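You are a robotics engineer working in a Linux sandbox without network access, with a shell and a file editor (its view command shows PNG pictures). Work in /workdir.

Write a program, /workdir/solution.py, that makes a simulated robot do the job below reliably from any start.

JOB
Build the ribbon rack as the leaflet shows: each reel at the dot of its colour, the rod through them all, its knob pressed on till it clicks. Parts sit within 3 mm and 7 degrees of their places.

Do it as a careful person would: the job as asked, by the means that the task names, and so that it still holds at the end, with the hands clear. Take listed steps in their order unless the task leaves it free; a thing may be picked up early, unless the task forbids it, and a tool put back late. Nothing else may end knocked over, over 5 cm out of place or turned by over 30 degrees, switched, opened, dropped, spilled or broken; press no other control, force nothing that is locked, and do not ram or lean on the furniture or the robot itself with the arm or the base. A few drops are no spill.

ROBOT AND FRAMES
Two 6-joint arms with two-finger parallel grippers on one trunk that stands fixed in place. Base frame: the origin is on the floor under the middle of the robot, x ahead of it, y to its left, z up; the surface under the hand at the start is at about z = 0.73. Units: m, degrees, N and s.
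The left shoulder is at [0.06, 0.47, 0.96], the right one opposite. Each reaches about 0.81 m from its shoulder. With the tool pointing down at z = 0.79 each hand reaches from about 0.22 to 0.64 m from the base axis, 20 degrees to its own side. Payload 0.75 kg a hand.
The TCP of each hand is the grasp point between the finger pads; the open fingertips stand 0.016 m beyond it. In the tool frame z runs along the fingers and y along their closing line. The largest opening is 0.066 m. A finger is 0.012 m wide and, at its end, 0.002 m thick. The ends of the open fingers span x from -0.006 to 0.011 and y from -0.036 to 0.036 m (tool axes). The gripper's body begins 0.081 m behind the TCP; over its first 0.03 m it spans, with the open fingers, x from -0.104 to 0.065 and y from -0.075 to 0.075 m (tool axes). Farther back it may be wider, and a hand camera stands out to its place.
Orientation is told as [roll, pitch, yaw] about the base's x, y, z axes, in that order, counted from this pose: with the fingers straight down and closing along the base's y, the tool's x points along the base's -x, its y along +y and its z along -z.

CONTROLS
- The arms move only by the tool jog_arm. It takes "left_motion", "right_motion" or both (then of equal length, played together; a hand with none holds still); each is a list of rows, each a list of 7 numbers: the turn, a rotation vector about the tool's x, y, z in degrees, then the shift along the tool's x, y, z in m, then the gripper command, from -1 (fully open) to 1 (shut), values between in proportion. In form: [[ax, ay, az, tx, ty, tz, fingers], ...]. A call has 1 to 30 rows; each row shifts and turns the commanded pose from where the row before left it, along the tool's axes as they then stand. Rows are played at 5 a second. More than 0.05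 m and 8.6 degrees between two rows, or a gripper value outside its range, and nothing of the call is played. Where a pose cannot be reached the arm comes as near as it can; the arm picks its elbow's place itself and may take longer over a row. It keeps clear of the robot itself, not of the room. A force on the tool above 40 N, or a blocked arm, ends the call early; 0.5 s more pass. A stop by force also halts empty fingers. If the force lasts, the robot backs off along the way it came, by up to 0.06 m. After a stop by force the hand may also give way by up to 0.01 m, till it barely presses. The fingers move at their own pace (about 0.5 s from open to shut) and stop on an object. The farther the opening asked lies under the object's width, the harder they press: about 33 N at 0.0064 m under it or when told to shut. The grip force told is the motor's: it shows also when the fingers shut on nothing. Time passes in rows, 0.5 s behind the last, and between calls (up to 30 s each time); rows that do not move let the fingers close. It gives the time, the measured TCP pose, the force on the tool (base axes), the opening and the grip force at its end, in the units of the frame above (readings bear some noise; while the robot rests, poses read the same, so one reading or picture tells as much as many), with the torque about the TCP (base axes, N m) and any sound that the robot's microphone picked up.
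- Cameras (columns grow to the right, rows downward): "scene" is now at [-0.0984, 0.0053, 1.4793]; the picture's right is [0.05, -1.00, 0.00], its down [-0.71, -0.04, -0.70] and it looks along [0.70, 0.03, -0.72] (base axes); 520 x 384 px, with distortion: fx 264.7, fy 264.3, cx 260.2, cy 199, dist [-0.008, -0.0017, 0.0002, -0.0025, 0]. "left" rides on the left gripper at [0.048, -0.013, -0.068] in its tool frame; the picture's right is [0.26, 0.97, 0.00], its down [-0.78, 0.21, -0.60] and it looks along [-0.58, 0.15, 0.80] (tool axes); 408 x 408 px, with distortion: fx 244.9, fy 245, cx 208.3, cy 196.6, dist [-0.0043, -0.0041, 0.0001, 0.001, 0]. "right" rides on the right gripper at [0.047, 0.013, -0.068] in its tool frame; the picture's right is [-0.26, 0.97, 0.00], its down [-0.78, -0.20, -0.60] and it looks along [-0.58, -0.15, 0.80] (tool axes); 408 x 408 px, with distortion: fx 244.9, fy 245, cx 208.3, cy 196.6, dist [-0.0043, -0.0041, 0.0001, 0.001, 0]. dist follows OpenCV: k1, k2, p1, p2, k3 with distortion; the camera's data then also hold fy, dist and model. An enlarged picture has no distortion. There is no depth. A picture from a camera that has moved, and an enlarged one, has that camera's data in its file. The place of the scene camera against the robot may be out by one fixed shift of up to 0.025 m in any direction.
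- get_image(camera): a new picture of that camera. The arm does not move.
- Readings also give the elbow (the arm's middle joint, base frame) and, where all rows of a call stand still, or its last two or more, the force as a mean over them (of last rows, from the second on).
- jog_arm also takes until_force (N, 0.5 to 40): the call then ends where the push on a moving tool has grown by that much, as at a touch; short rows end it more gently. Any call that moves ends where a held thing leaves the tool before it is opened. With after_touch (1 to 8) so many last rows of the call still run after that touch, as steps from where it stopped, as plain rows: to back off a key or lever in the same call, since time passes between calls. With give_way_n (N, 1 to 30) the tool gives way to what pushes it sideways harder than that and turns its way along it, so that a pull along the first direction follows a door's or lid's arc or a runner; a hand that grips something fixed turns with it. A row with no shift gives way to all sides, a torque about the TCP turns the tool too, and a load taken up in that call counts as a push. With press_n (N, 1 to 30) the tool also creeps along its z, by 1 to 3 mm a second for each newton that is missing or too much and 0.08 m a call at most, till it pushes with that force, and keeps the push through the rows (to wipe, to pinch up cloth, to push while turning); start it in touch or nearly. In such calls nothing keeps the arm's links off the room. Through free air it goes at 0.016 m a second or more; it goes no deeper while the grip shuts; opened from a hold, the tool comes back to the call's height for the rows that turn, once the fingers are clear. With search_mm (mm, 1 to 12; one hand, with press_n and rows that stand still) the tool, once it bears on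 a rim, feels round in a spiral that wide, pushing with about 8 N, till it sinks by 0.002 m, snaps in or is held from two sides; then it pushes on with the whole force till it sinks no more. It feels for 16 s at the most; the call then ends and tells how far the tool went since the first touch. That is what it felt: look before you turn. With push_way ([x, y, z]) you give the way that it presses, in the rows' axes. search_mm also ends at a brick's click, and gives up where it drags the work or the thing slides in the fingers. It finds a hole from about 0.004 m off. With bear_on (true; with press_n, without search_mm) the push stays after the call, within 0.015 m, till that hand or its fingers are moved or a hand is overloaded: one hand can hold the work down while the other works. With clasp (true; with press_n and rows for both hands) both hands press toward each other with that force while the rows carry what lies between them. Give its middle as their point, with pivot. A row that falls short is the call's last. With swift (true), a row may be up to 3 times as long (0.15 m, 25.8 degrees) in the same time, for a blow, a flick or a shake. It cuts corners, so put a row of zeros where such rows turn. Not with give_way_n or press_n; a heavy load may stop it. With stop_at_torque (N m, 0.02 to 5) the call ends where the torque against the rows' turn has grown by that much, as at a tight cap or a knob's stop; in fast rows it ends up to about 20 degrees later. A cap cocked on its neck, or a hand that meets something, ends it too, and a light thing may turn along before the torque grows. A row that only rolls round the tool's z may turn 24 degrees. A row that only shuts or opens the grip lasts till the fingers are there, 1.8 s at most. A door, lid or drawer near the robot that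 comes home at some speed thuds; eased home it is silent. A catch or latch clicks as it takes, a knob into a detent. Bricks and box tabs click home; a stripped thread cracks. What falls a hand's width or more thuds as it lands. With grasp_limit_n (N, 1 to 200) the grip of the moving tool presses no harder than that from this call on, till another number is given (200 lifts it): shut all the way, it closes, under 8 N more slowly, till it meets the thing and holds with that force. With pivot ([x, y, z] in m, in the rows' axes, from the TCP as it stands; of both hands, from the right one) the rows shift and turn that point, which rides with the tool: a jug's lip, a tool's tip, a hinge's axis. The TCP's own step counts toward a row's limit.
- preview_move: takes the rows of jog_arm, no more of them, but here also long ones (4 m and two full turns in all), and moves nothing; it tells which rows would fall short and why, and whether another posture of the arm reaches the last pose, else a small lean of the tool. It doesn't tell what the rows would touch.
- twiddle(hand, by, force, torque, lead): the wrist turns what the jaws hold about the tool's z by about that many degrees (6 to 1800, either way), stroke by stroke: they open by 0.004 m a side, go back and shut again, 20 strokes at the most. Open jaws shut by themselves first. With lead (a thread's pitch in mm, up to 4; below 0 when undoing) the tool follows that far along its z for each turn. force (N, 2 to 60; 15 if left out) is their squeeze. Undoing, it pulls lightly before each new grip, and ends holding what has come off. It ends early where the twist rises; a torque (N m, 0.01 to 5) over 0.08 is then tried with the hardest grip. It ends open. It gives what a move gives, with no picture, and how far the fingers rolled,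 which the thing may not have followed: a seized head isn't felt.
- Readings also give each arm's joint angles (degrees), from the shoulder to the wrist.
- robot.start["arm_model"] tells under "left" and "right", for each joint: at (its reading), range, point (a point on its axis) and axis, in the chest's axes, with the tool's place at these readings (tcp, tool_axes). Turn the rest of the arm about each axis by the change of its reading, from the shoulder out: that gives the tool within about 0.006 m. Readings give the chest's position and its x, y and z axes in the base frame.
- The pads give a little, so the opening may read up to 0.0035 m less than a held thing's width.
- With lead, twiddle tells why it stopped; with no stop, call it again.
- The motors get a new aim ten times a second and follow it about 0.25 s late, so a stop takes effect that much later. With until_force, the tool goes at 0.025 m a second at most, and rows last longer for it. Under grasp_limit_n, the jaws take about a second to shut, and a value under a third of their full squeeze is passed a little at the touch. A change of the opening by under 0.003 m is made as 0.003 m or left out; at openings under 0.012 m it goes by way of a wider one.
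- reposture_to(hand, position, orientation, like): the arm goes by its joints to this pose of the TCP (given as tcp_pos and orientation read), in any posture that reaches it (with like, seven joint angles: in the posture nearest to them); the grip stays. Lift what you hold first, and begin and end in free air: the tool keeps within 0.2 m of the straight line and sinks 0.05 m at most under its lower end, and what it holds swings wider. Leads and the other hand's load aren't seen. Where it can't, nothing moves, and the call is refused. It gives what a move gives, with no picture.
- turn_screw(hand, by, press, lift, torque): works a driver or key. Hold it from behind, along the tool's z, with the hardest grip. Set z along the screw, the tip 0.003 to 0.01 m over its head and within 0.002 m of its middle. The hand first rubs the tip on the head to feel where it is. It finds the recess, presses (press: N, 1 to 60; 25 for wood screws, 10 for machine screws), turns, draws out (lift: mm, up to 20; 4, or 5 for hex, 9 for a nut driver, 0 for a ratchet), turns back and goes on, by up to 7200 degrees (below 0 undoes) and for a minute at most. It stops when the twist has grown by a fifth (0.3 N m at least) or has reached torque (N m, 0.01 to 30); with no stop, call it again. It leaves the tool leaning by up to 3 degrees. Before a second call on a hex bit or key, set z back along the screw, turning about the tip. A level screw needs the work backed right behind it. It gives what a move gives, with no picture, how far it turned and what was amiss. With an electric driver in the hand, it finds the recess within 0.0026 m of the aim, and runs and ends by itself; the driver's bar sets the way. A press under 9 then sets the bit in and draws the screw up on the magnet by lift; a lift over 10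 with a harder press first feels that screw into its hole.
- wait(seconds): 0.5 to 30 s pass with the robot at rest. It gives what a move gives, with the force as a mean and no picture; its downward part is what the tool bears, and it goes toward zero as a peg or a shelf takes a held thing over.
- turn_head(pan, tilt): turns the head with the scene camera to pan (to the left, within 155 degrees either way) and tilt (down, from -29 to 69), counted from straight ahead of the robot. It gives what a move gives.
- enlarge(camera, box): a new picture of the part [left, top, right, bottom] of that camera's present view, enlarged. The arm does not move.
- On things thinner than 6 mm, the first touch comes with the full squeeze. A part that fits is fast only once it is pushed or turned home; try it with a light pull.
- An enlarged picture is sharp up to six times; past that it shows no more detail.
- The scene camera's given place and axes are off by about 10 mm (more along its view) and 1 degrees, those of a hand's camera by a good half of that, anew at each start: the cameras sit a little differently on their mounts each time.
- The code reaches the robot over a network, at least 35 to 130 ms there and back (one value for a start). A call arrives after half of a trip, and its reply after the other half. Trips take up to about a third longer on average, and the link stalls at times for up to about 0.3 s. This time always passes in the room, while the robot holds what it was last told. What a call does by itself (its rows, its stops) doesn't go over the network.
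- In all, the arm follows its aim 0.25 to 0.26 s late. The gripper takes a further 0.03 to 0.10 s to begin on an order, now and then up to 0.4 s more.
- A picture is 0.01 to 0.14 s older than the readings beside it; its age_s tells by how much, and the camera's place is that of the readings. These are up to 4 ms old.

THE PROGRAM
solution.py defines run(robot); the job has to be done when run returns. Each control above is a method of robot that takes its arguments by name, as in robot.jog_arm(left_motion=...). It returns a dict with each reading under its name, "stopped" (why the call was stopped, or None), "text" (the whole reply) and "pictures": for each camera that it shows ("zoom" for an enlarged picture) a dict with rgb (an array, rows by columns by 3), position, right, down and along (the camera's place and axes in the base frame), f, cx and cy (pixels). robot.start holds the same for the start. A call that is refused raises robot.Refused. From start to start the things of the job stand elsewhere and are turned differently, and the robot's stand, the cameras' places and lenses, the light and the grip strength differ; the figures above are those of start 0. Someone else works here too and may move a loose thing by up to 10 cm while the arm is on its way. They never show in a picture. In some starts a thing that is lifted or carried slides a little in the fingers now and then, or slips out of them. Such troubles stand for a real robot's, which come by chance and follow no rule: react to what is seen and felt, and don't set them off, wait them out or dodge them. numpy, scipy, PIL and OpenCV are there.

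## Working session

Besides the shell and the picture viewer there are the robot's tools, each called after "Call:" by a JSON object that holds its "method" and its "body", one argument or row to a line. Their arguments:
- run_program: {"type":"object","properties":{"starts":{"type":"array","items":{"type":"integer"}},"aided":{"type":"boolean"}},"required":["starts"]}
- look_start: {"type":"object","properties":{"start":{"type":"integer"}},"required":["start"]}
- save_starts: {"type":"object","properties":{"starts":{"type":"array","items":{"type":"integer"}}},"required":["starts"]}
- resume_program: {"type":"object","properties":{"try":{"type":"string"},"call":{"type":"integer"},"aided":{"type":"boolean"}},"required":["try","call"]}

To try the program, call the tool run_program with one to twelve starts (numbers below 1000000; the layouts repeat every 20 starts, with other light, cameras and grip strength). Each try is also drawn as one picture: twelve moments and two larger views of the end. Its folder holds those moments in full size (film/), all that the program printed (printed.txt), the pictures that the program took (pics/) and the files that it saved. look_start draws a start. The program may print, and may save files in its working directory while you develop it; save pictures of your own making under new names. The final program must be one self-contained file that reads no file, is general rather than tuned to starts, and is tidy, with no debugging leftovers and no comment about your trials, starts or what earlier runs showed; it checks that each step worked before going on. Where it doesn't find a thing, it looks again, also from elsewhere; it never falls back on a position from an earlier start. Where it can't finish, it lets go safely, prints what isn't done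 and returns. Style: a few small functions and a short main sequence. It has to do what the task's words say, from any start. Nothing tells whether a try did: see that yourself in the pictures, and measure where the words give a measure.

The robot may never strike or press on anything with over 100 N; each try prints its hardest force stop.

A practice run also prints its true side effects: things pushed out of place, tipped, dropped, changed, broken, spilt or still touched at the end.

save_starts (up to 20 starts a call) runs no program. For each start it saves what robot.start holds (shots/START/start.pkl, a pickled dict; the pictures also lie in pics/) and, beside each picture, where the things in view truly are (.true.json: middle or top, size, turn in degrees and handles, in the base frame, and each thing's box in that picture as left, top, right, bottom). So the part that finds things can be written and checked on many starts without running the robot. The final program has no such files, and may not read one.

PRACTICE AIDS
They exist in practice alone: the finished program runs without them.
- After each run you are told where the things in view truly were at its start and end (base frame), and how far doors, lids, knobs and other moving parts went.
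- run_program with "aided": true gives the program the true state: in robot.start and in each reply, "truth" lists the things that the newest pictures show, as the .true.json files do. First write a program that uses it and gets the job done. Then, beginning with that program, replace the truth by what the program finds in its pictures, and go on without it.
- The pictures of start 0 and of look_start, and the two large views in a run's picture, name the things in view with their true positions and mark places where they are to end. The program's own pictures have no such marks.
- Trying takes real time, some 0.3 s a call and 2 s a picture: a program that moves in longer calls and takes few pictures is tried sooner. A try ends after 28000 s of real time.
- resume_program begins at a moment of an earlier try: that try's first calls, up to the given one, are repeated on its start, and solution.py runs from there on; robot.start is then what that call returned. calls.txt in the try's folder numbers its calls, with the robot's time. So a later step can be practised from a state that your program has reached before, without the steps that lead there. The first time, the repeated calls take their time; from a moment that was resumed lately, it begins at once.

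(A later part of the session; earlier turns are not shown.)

View /workdir/pics/m1.png

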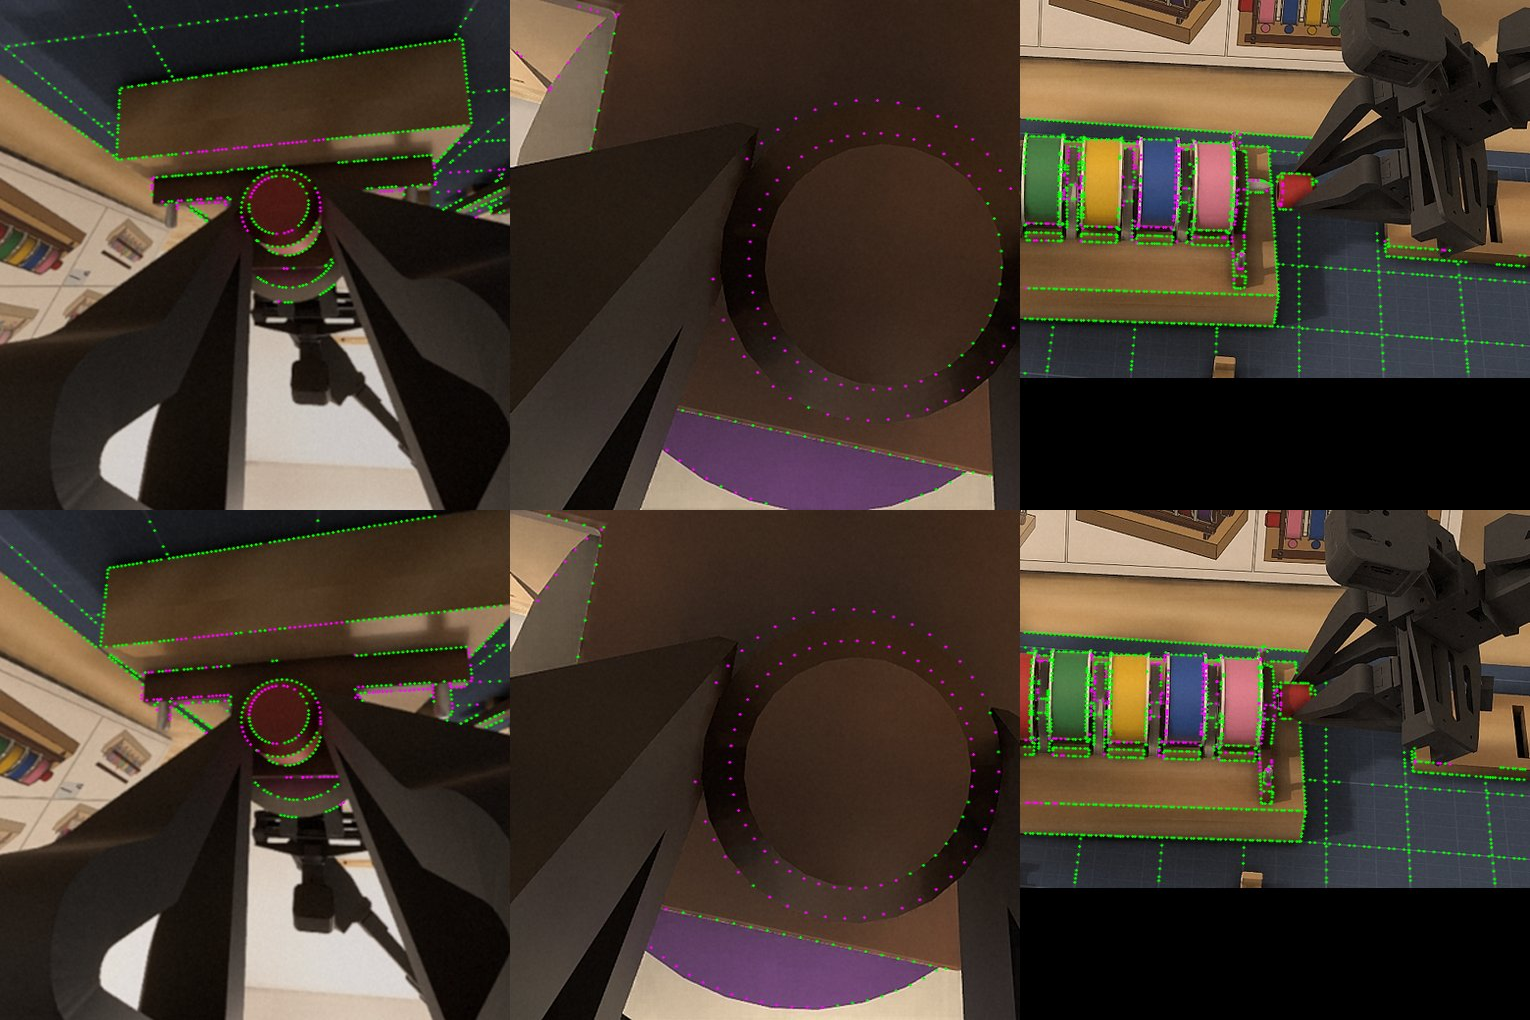

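```bash
cd /workdir && wc -l src/* && cat src/a_head.py src/e_arm.py
```

```text
  101 src/a_head.py
  140 src/b_shapes.py
  184 src/c_kit.py
  280 src/d_vision.py
  234 src/e_arm.py
  190 src/f_eyes.py
   93 src/g_plan.py
  366 src/h_moves.py
  140 src/z_main.py
 1728 total
"""Builds the ribbon rack: ends, dividers, reels, rod, knob and rails, in the leaflet's order.

The arms' own readings are too coarse for the fits, so every grasp and placement is steered by
eye: 3-D models of the mat, the parts and the fingers are fitted to the edges in the pictures.
Lengths are in millimetres and angles in degrees, except where the robot's controls are called.
"""
from collections import Counter, namedtuple
from contextlib import contextmanager, suppress
from functools import cache
from itertools import product

import cv2
import numpy as np
from scipy.ndimage import binary_erosion, median
from scipy.optimize import linear_sum_assignment
from scipy.spatial import ConvexHull
from scipy.spatial.transform import Rotation

X, Y, Z = np.eye(3)
RANDOM = np.random.default_rng(0)


class Stuck(Exception):
    """A step could not be done."""


class Missing(Exception):
    """A thing is not where it was thought to be."""

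    def __init__(self, thing):
        super().__init__(thing.name)
        self.thing = thing


# ---------------------------------------------------------------- poses

def pose(at=(0, 0, 0), turn=(0, 0, 0)):
    """A 4 x 4 pose from a position and a rotation vector."""
    T = np.eye(4)
    T[:3, :3] = cv2.Rodrigues(np.radians(np.array(turn, float)))[0]
    T[:3, 3] = at
    return T


def turned(axis, angle):
    return pose(turn=np.asarray(axis) * angle)


def raised(T, height):
    return pose(height * Z) @ T


def backed(T, way):
    return T @ pose(-way * Z)


def inverse(T):
    out = np.eye(4)
    out[:3, :3] = T[:3, :3].T
    out[:3, 3] = -T[:3, :3].T @ T[:3, 3]
    return out


def carry(T, points):
    return np.asarray(points, float) @ T[:3, :3].T + T[:3, 3]


def twist(T):
    """Position and rotation vector of a pose, as six numbers."""
    return np.r_[T[:3, 3], Rotation.from_matrix(T[:3, :3]).as_rotvec(degrees=True)]


def poses_from(steps):
    """Poses from rows of six numbers: position and rotation vector."""
    poses = np.tile(np.eye(4), (len(steps), 1, 1))
    poses[:, :3, :3] = Rotation.from_rotvec(steps[:, 3:], degrees=True).as_matrix()
    poses[:, :3, 3] = steps[:, :3]
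    return poses


def variations(*ranges):
    """Poses for all combinations of six ranges, each given as (half its width, its step) or 0."""
    axes = [np.arange(-r[0], r[0] + 1e-6, r[1]) if r else [0.0] for r in ranges]
    return poses_from(np.stack(np.meshgrid(*axes), -1).reshape(-1, 6))


def between(A, B, share):
    step = twist(inverse(A) @ B) * share
    return A @ pose(step[:3], step[3:])


def apart(A, B):
    """The distance and the angle between two poses."""
    step = twist(inverse(A) @ B)
    return np.linalg.norm(step[:3]), np.linalg.norm(step[3:])


def unit(v):
    return v / np.maximum(np.linalg.norm(v, axis=-1, keepdims=True), 1e-9)


# ---------------------------------------------------------------- the arms

UPPER_ARM, FOREARM, WRIST = np.array([60.0, 0, 300]), 300.0, 200.0
EASY_SPAN, FULL_OPENING = 585.0, 66.0
JOINT_LOW, JOINT_HIGH = np.array([-170, -98, 28, -168, 16, -168]), np.array([170, 66, 168, 168, 120, 168])
DEAD_BAND = np.array([0.28, 0.7, 0.4, 0.1, 0.1, 0.15])
STIFFNESS = np.array([1.42, 8.0, 6.5, 0.8, 1.6, 0.8])


def links(side, q):
    """The frames of the six joints and of the tool; side is 1 for the left arm and -1 for the right."""
    frames = [pose((60, 470 * side, 960), (0, 0, -side * q[0]))]
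    for at, axis, angle in (((0, 0, 0), Y, q[1]), (UPPER_ARM, Y, q[2]), (FOREARM * Z, -side * Z, q[3]),
                            ((0, 0, 0), Y, q[4]), ((0, 0, 0), -side * Z, q[5]), (WRIST * Z, Z, 0)):
        frames.append(frames[-1] @ pose(at, axis * angle))
    return frames


def joints_for(side, T):
    """Joint angles for one or many tool poses, and the distance from the shoulder to the wrist."""
    wrist = T[..., :3, 3] - WRIST * T[..., :3, 2] - (60, 470 * side, 960)
    upper, span = np.linalg.norm(UPPER_ARM), np.linalg.norm(wrist, axis=-1)
    bend = np.arccos(np.clip((span ** 2 - upper ** 2 - FOREARM ** 2) / (2 * upper * FOREARM), -1, 1))
    lean = np.arctan2(np.hypot(wrist[..., 0], wrist[..., 1]), wrist[..., 2])
    lean -= np.arctan2(FOREARM * np.sin(bend), upper + FOREARM * np.cos(bend))
    offset, swing = np.arctan2(UPPER_ARM[0], UPPER_ARM[2]), np.arctan2(wrist[..., 1], wrist[..., 0])
    R = Rotation.from_euler('yz', np.stack([lean + bend, swing], -1).reshape(-1, 2)).inv().as_matrix()
    R = R.reshape(T.shape[:-2] + (3, 3)) @ T[..., :3, :3]
    roll, spin = np.arctan2(R[..., 1, 2], R[..., 0, 2]), np.arctan2(R[..., 2, 1], -R[..., 2, 0])
    pitch = np.arccos(np.clip(R[..., 2, 2], -1, 1))
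    return np.degrees(np.stack([-side * swing, lean - offset, bend + offset, -side * roll, pitch, -side * spin], -1)), span


def jacobian(side, q):
    """Shift and turn of the tool, in its own frame, for a degree of each joint."""
    frames = links(side, q)
    back = inverse(frames[-1])
    columns = []
    for frame, axis in zip(frames, (-side * Z, Y, Y, -side * Z, Y, -side * Z)):
        local = back @ frame
        way = local[:3, :3] @ axis
        columns.append(np.r_[np.radians(np.cross(local[:3, 3], way)), way])
    return np.array(columns).T


def read_pose(reply, name):
    T = np.eye(4)
    T[:3, :3] = Rotation.from_euler('xyz', reply[name + '_orientation'], degrees=True).as_matrix()
    T[:3, 3] = np.array(reply[name + '_tcp_pos']) * 1000
    return T @ FINGERS_DOWN


def went_wrong(reply):
    return bool(reply['stopped']) or 'out of reach' in reply['text']


def jog(aims):
    """Plays rows of joint angles on one arm or both, and notices when a hand loses what it holds."""
    first = next(iter(aims))
    reply = first.robot.jog_arm(**{arm.name + '_motion': arm.rows(rows) for arm, rows in aims.items()})
    for arm in first, first.mate:
        arm.take_reading(reply)
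        if arm in aims:
            arm.aim = arm.q.copy() if went_wrong(reply) else np.array(aims[arm][-1])
    for arm in first, first.mate:
        if arm.held and (arm.opening < 2.5 or f'{arm.name} hand): the held thing left' in str(reply['stopped'])):
            lost, arm.held = arm.held, None
            raise Missing(lost)
    return reply


class Arm:
    """One arm. `hand` is where the hand truly is, from the readings and what the pictures have taught."""

    def __init__(self, robot, name, side, reading):
        self.robot, self.name, self.side = robot, name, side
        self.hand = Body('hand', palm_shape())
        self.fingers = [Body('finger', finger_shape(s), self.hand) for s in (-1, 1)]
        self.bodies = [self.hand] + self.fingers
        self.grasp, self.held, self.way, self.mate = Body('grasp', (), self.hand), None, None, None
        self.camera = Camera(robot, name, self.hand, read_pose(reading, name))
        self.limbs = [Body('limb', [box((-35, reach), (-35, 35), (-30, 330), 'unknown', 30)]) for reach in (95, 40)]
        self.errors = np.zeros(10)
        self.doubt = np.diag([1, 1, 1, 2, 2, 3, 20, 20, 3, 1.5]) ** 2
        self.rest, self.seen_at = np.zeros(6), np.eye(4)
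        self.width = FULL_OPENING
        self.take_reading(reading)
        self.aim = self.q.copy()

    @property
    def stand(self):
        return pose(self.errors[6:9], self.errors[9] * Z)

    def joints(self, T):
        """The readings at which the hand would truly be at T."""
        return joints_for(self.side, inverse(self.stand) @ T)[0] - self.errors[:6]

    def tool(self, q):
        return self.stand @ links(self.side, q + self.errors[:6])[-1]

    def strain(self, T):
        """A cost for one or many hand poses that grows toward the joints' limits."""
        q = self.joints(T)
        room = np.minimum(q - JOINT_LOW, JOINT_HIGH - q)
        return np.where(room.min(-1) > 0, (3 * np.exp(-room / (10, 10, 14, 10, 12, 10))).sum(-1), np.inf)

    def within_reach(self, T):
        """The pose, drawn toward the shoulder if the arm would be nearly stretched there, and within the joints' limits."""
        wrist = backed(T, WRIST)[:3, 3] - carry(self.stand, (60, 470 * self.side, 960))
        T = pose(unit(wrist) * min(0, EASY_SPAN - np.linalg.norm(wrist))) @ T
        return self.tool(np.clip(self.joints(T), JOINT_LOW, JOINT_HIGH))

    def take_reading(self, reply):
        self.q = joints_for(self.side, read_pose(reply, self.name))[0]
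        self.opening = reply[self.name + '_opening'] * 1000
        for finger, s in zip(self.fingers, (-1, 1)):
            finger.local = pose(s * self.opening / 2 * Y)
        self.reckon()

    def reckon(self):
        T = self.tool(self.q)
        distance, angle = apart(self.seen_at, T)
        rest = self.rest * np.exp(-(distance / 80) ** 2 - (angle / 25) ** 2)
        self.hand.local = T @ pose(rest[:3], rest[3:])
        for limb, frame in zip(self.limbs, links(self.side, self.q + self.errors[:6])[1:3]):
            limb.local = self.stand @ frame

    def error_terms(self):
        T = self.hand.local
        back = T[:3, :3].T
        stand = np.block([[back, (back @ np.radians(np.cross(Z, T[:3, 3])))[:, None]], [np.zeros((3, 3)), back[:, 2:]]])
        return np.c_[jacobian(self.side, self.q), stand]

    def spread(self):
        terms = self.error_terms()
        return np.sqrt(np.diag(terms @ self.doubt @ terms.T)) + (1.5, 1.5, 1.5, 0.5, 0.5, 0.5)

    def learn(self, covariance):
        """Takes the hand's pose, just fitted to a picture, into the model of the readings' errors."""
        terms = self.error_terms()
        noise = 4 * covariance + np.diag([1, 1, 1, 0.08, 0.08, 0.08])
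        gain = self.doubt @ terms.T @ np.linalg.inv(terms @ self.doubt @ terms.T + noise)
        self.errors += gain @ twist(inverse(self.tool(self.q)) @ self.hand.local)
        self.doubt -= gain @ terms @ self.doubt
        self.seen_at = self.tool(self.q)
        self.rest = twist(inverse(self.seen_at) @ self.hand.local)

    def rows(self, aims):
        poses = [links(self.side, q)[-1] for q in [self.aim, *aims]]
        steps = [twist(inverse(a) @ b) for a, b in zip(poses, poses[1:])]
        return [[*map(float, np.r_[s[3:], s[:3] / 1000]), 1 - 2 * float(self.width) / FULL_OPENING] for s in steps]

    def in_steps(self, aims):
        """The aims with more between them where a step is longer than a row may be."""
        out = [self.aim]
        for q in aims:
            before = out[-1]
            n = int(max(np.array(apart(links(self.side, before)[-1], links(self.side, q)[-1])) / (42, 7.5))) + 1
            out += [before + (q - before) * k / n for k in range(1, n + 1)]
        return out[1:]

    def play(self, aims):
        """Commands these joint angles, one row each; returns the reply."""
        aims = self.in_steps(aims)
        for first in range(0, len(aims), 30):
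            part = aims[first:first + 30]
            reply = jog({self: part})
            if went_wrong(reply):
                break
        return reply

    def lead(self, path):
        """The path with each joint commanded ahead by its dead band."""
        aims, lead = [], self.aim - self.q
        for before, q in zip([self.q, *path], path):
            lead = np.clip(np.clip(lead, -DEAD_BAND, DEAD_BAND) + 6 * (q - before), -DEAD_BAND, DEAD_BAND)
            aims.append(q + lead)
        return np.array(aims)

    def follow(self, path):
        """Moves through these joint angles in free air, and learns from where the joints come to rest."""
        start, aims = self.q, self.lead(path)
        reply = self.play(aims)
        if not went_wrong(reply):
            self.aim = self.aim - np.clip(path[-1] - self.q, -0.5, 0.5) * (np.abs(self.q - start) > 0.15) * 0.6
            self.aim = self.q + np.clip(self.aim - self.q, -3, 3)
        return reply

    def bend(self, force, point):
        """How far the joints must be commanded on to push with this force at this point."""
        back = inverse(self.hand.local)
        push, lever = back[:3, :3] @ force, carry(back, point)
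        J = jacobian(self.side, self.q)
        return (np.degrees(push @ J[:3]) + np.cross(lever, push) @ J[3:]) / 1000 / STIFFNESS

    def press(self, stations, point):
        """Goes through (pose, force, rows) stations, pushing at `point` with each station's force."""
        path, bends, here, bend = [], [], self.hand.local, np.zeros(6)
        for T, force, n in stations:
            after = self.bend(force, point)
            path += [between(here, T, k / n) for k in range(1, n + 1)]
            bends += [bend + (after - bend) * k / n for k in range(1, n + 1)]
            here, bend = T, after
        return self.play(self.lead(self.joints(np.array(path)) + self.q - self.joints(self.hand.local)) + bends)

    def settle(self, T, near=0.8, tries=6):
        """Steps to T till the readings agree with it; returns the distance left."""
        for _ in range(tries):
            if max(apart(self.hand.local, T)) < near:
                break
            self.glide(T, 6)
        return apart(self.hand.local, T)[0]

    def line(self, T, step):
        """Joint angles along the straight way to T, about `step` apart."""
        here = self.hand.local
        distance, angle = apart(here, T)
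        n = int(max(distance / step, angle / min(5, step / 2))) + 2
        return self.joints(np.array([between(here, T, k / n) for k in range(1, n + 1)])) + self.q - self.joints(here)

    def glide(self, T, step=10):
        return self.follow(self.line(T, step))

    def arc(self, start, end):
        """Joint angles along the joints' own way between two postures, easing in and out."""
        distance, angle = apart(self.tool(start), self.tool(end))
        n = int(max(distance / 22, angle / 5, np.abs(end - start).max() / 6)) + 2
        return start + np.outer(0.5 - 0.5 * np.cos(np.arange(1, n + 1) * np.pi / n), end - start)

    def set_fingers(self, width):
        self.width = width
        return self.play([self.aim] * 2)
```

```bash
cd /workdir && cat src/g_plan.py src/z_main.py
```

```text
# ---------------------------------------------------------------- choosing grips and ways

Way = namedtuple('Way', 'cost arm grip turn place landing')


@cache
def hand_bulks(opening):
    fingers = [Body('finger', finger_shape(s), local=pose(s * opening / 2 * Y)) for s in (-1, 1)]
    return Bulk(fingers), Bulk([Body('palm', palm_shape())])


def stance(arm, poses, opening, others, slack=0):
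    """The cost and the number of the best of these hand poses that is in reach and leaves room, less the slack."""
    fingers, palm = hand_bulks(opening)
    costs = np.where(poses[:, 2, 2] < -0.2, arm.strain(poses), np.inf) + 0.5 * np.abs(poses[:, 2, 1])
    best = np.inf, 0
    for k in np.argsort(costs):
        if costs[k] >= best[0]:
            break
        room = palm.gap(poses[k], others)
        if room > 2:
            room = min(room, 2.5 * (fingers.gap(poses[k], others, 5) + slack))
        if room > 2 and costs[k] + 6 / room - 0.5 < best[0]:
            best = costs[k] + 6 / room - 0.5, k
    return best


def first_leg(bench, part, goal, stops, grips, spare=(), slack=0):
    """The first leg of the easiest way to the goal, by stops where the part changes hands or grips if need be."""
    others, places = bench.surroundings(part), [part, goal, *stops]
    holds = [(arm, grip, n >= len(grips)) for arm in bench.arms if not arm.held for n, grip in enumerate([*grips, *spare])]
    stances = np.array([[stance(arm, place.world @ part.turns @ grip.pose, grip.opening, others, slack * (place is part))
                         for arm, grip, _ in holds] for place in places])
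    extra = [[np.inf if is_spare and place.parent is bench.kit.base else grip.cost + 1.5 for _, grip, is_spare in holds]
             for place in places]
    extra += np.array([[2.0 * (place.name == 'clearing')] for place in places])
    legs = stances[:, None, :, 0] + (stances[..., 0] + extra)[None]
    legs[:, 0] = np.inf
    to_go = np.where(np.arange(len(places)) == 1, 0, np.inf)
    for _ in range(4):
        to_go = np.minimum(to_go, (legs.min(2) + to_go).min(1))
    costs = legs[0] + to_go[:, None]
    place, hold = np.unravel_index(costs.argmin(), costs.shape)
    (arm, grip, _), (taking, setting) = holds[hold], part.turns[stances[[0, place], hold, 1].astype(int)]
    return Way(costs.min(), arm, grip, taking, places[place], places[place].world @ setting @ grip.pose)


def clearings(bench, part):
    """Free places on the mat where the part can rest, or from where a rail tips onto its broad side."""
    kit = bench.kit
    bulk, others = Bulk([part], part.world), bench.surroundings(part, kit.mat, kit.table)
    standing, lying, tipping = ((0, 0, 0), 0), ((90, 0, 0), 0), ((0, 48, 0), 5)
    postures = {'end': (standing, lying), 'divider': (standing, lying), 'knob': (lying,),
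                'rail': (tipping if abs(part.world[2, 0]) > 0.7 else standing,)}
    places = []
    for tilt, height in postures.get(part.name, (standing,)):
        for T in distinct(part, np.array([turned(Z, yaw) @ pose(turn=tilt) for yaw in range(0, 360, 45)]), 8):
            middle, low = carry(T, part.middle), carry(T, part.corners)[:, 2].min()
            for x, y in [(-50, 0), (-120, 0), *product((-105, 12), (-370, -290, -170, 170, 290, 370))]:
                place = Body('clearing', (), kit.mat, pose((x - middle[0], y - middle[1], height - low)) @ T)
                if bulk.gap(place.world, others) >= 12 and (np.abs(carry(place.local, part.corners)) < (165, 440, 99)).all():
                    places.append(place)
    return [place for place in places if not part.sits(place)]


def plan(bench, part, goal, stops):
    """How to take the part next and where to set it; one that lies awkwardly goes by way of the mat."""
    way = first_leg(bench, part, goal, stops, part.grips)
    for slack, bearable in (1, 14), (2.5, 99), (6, 99):
        if way.cost > bearable:
            way = first_leg(bench, part, goal, stops + clearings(bench, part), part.grips, part.spare, slack)
    if way.cost == np.inf:
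        raise Stuck(f'no hand can bring the {part.name} to its place')
    return way


def clear_path(bench, arm, T):
    """Joint angles along the lowest way to T that keeps the hand and its load clear."""
    moving = arm.bodies + ([arm.held] if arm.held else [])
    hand, others = Bulk(moving, arm.hand.world), Bulk([b for b in bench.bodies + [TRUNK] if b not in moving + arm.limbs])
    needed = min(hand.gap(P, others, 20) for P in (arm.hand.local, T)) * 0.8
    paths = []
    for lift in (0, 25, 50, 80, 120, 170):
        stops = [raised(arm.hand.local, lift), raised(T, lift), T] if lift else [T]
        stops = [arm.q] + [arm.joints(arm.within_reach(P)) for P in stops]
        path = np.vstack([arm.arc(a, b) for a, b in zip(stops, stops[1:])])
        room = min(hand.gap(arm.tool(q), others, 20) for q in np.vstack([path, (path[1:] + path[:-1]) / 2]))
        paths.append((room, path))
        if room >= needed:
            break
    return max(paths, key=lambda path: path[0])[1]


# ---------------------------------------------------------------- the job

Step = namedtuple('Step', 'part goal stops')


def survey(bench):
    """Finds the mat and the base, and learns how the cameras sit and how the arms' readings err."""
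    if not bench.find_mat():
        travel_both(bench, {arm: post((330, arm.side * 480, 1020), 0, 10) for arm in bench.arms})
        if not bench.find_mat():
            raise Stuck('the mat was not found')
    bench.find_base()
    for arm in bench.arms:
        views, calibrated = [arm.camera.first], False
        for (x, y, z), heading, tilt in (((-20, 200, 170), 0, 10), ((40, 330, 160), -90, 20), ((-40, 300, 170), -40, 20)):
            travel(bench, arm, bench.kit.mat.world @ post((x, arm.side * y, z), arm.side * heading, tilt))
            if not calibrated:
                views.append(arm.camera.view())
                calibrated = bench.calibrate(arm, views)
            bench.look(arm)
    locate_base(bench)


def colour_costs(bench, spots, middle):
    """For each spot, which is a list of solids, how unlike each paint it looks."""
    costs, seen = np.zeros((len(spots), len(PAINTS))), np.zeros(len(spots))
    for x, y, heading in ((-110, 0, 0), (-70, 50, -30), (-70, -50, 30), (-140, 30, 0), (-30, 90, -60)):
        travel(bench, bench.left, post(middle + (x, y, 150), heading, 10))
        bench.look(bench.left, {bench.kit.base: SLIDING}, [(bench.head, middle, 300)])
        for sighting in (Sighting(view, bench.bodies) for view in bench.views):
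            for k, spot in enumerate(spots):
                shows = binary_erosion(np.isin(sighting.solid, [id(solid) for solid in spot]))
                costs[k] += np.minimum(sighting.unlike[shows], 0.7).sum(0)
                seen[k] += shows.sum()
        if seen.min() > 8:
            break
    if (seen <= 8).sum() > len(spots) // 6:
        raise Stuck('the colours could not be seen')
    return costs / np.maximum(seen, 8)[:, None]


def share_colours(costs):
    return [COLOURS[k] for k in linear_sum_assignment(costs[:, COLOURS])[1]]


def match_reels(bench):
    """Returns the reels in the order of the dots that have their colours, and whether the base is turned round."""
    kit = bench.kit
    ribbons = [[solid for solid in reel.solids if solid.paint == DOT] for reel in kit.reels]
    colours = share_colours(colour_costs(bench, ribbons, np.mean([reel.world[:3, 3] for reel in kit.reels], 0)))
    for ribbon, colour in zip(ribbons, colours):
        for solid in ribbon:
            solid.paint = colour
    dots = [solid for solid in kit.base.solids if solid.paint == DOT]
    costs = colour_costs(bench, [[dot] for dot in dots], carry(kit.base.world, BASE_TOP * Z))
    row = (costs[:, WOOD] - costs[:, COLOURS].min(1)).reshape(6, 2).sum(0).argmax()
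    for dot, blank, colour in zip(dots[row::2], dots[1 - row::2], share_colours(costs[row::2])):
        dot.paint, blank.paint = colour, WOOD
    return [kit.reels[colours.index(dot.paint)] for dot in dots[row::2]], row == 1


def leaflet(kit, reels, turned_round):
    """The leaflet's steps in three stages; each stage locks in the parts of the one before."""
    slots = [kit.on_base(0, slot_y(k), SLOT_FLOOR) for k in (6, 0, 5, 4, 3, 2, 1)]
    bays = [kit.on_base(0, slot_y(k + 0.5), AXLE) for k in range(6)]
    standing = [Step(plate, slot, slots) for plate, slot in zip(kit.ends + kit.dividers, slots)]
    standing += [Step(reel, bay, bays) for reel, bay in zip(reels, bays)]
    rests = [Body('place', (), kit.mat, kit.rod.local @ turned(Z, turn)) for turn in (0, 180)]
    rod = Step(kit.rod, kit.on_base(0, -1, AXLE - 1, 180 * turned_round), rests)
    knob = Step(kit.knob, kit.on_base(0, 116, AXLE - 1, 180 * turned_round), [])
    return standing, [rod], [knob] + [Step(rail, kit.on_base(x, 0, 48), []) for rail, x in zip(kit.rails, (50, -50))]


def open_steps(steps):
    return [step for step in steps if not getattr(step.part, 'clicked', step.part.sits(step.goal))]


def advance(bench, step):
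    """Brings a part one leg nearer to its goal."""
    others = [part for part in bench.kit.parts if part is not step.part]
    stops = [stop for stop in step.stops if not any(part.sits(stop, 8, 180) for part in others)]
    way = plan(bench, step.part, step.goal, stops)
    take(bench, step.part, way)
    put(bench, way.arm, way.place)


def inspect(bench, parts):
    """Looks over the rack from both sides and from above; raises Missing for a part that is not in it."""
    base, before = bench.kit.base, [part.local for part in parts]
    rise(bench)
    travel_both(bench, {arm: base.world @ post((-110, arm.side * 190, 150), -arm.side * 60, 15) for arm in bench.arms})
    bench.check(bench.right, {base: SLIDING})
    closely = [(camera, carry(base.world, (0, 0, AXLE)), 300) for camera in (bench.head, bench.right.camera)]
    bench.check(bench.left, {base: SLIDING, **dict.fromkeys(parts, RESTING)}, closely)
    restore(parts, before)


def work(bench, steps):
    """Works at the first open step till none is left, and makes good what goes wrong on the way."""
    parts, effort, trouble = [step.part for step in steps], Counter(), None
    while max(effort.values(), default=0) < 24:
        part = next((step.part for step in open_steps(steps)), None)
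        effort[part] += 1
        try:
            recover(bench)
            if not open_steps(steps):
                return inspect(bench, parts)
            draw_base(bench)
            advance(bench, open_steps(steps)[0])
        except Missing as missing:
            bench.lost.append(missing.thing if missing.thing in parts else bench.kit.base)
            trouble = f'the {missing} keeps going astray'
        except Stuck as stuck:
            effort[part] += 5
            trouble = stuck
    raise Stuck(trouble)


def withdraw(bench):
    """Puts down whatever is still held and takes the hands clear."""
    for arm in bench.arms:
        with suppress(Stuck, Missing):
            if arm.held:
                set_aside(bench, arm)
    with suppress(Stuck, Missing):
        rise(bench)
        step_aside(bench)


def run(robot):
    bench, stages = Bench(robot), []
    try:
        survey(bench)
        stages = leaflet(bench.kit, *match_reels(bench))
        for steps in stages:
            work(bench, steps)
    except Stuck as trouble:
        left = Counter(step.part.name for steps in stages for step in open_steps(steps))
        print(f'Stopped: {trouble}. Not in place:', ', '.join(f'{n} x {name}' for name, n in left.items()) or 'not known')
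    withdraw(bench)
```

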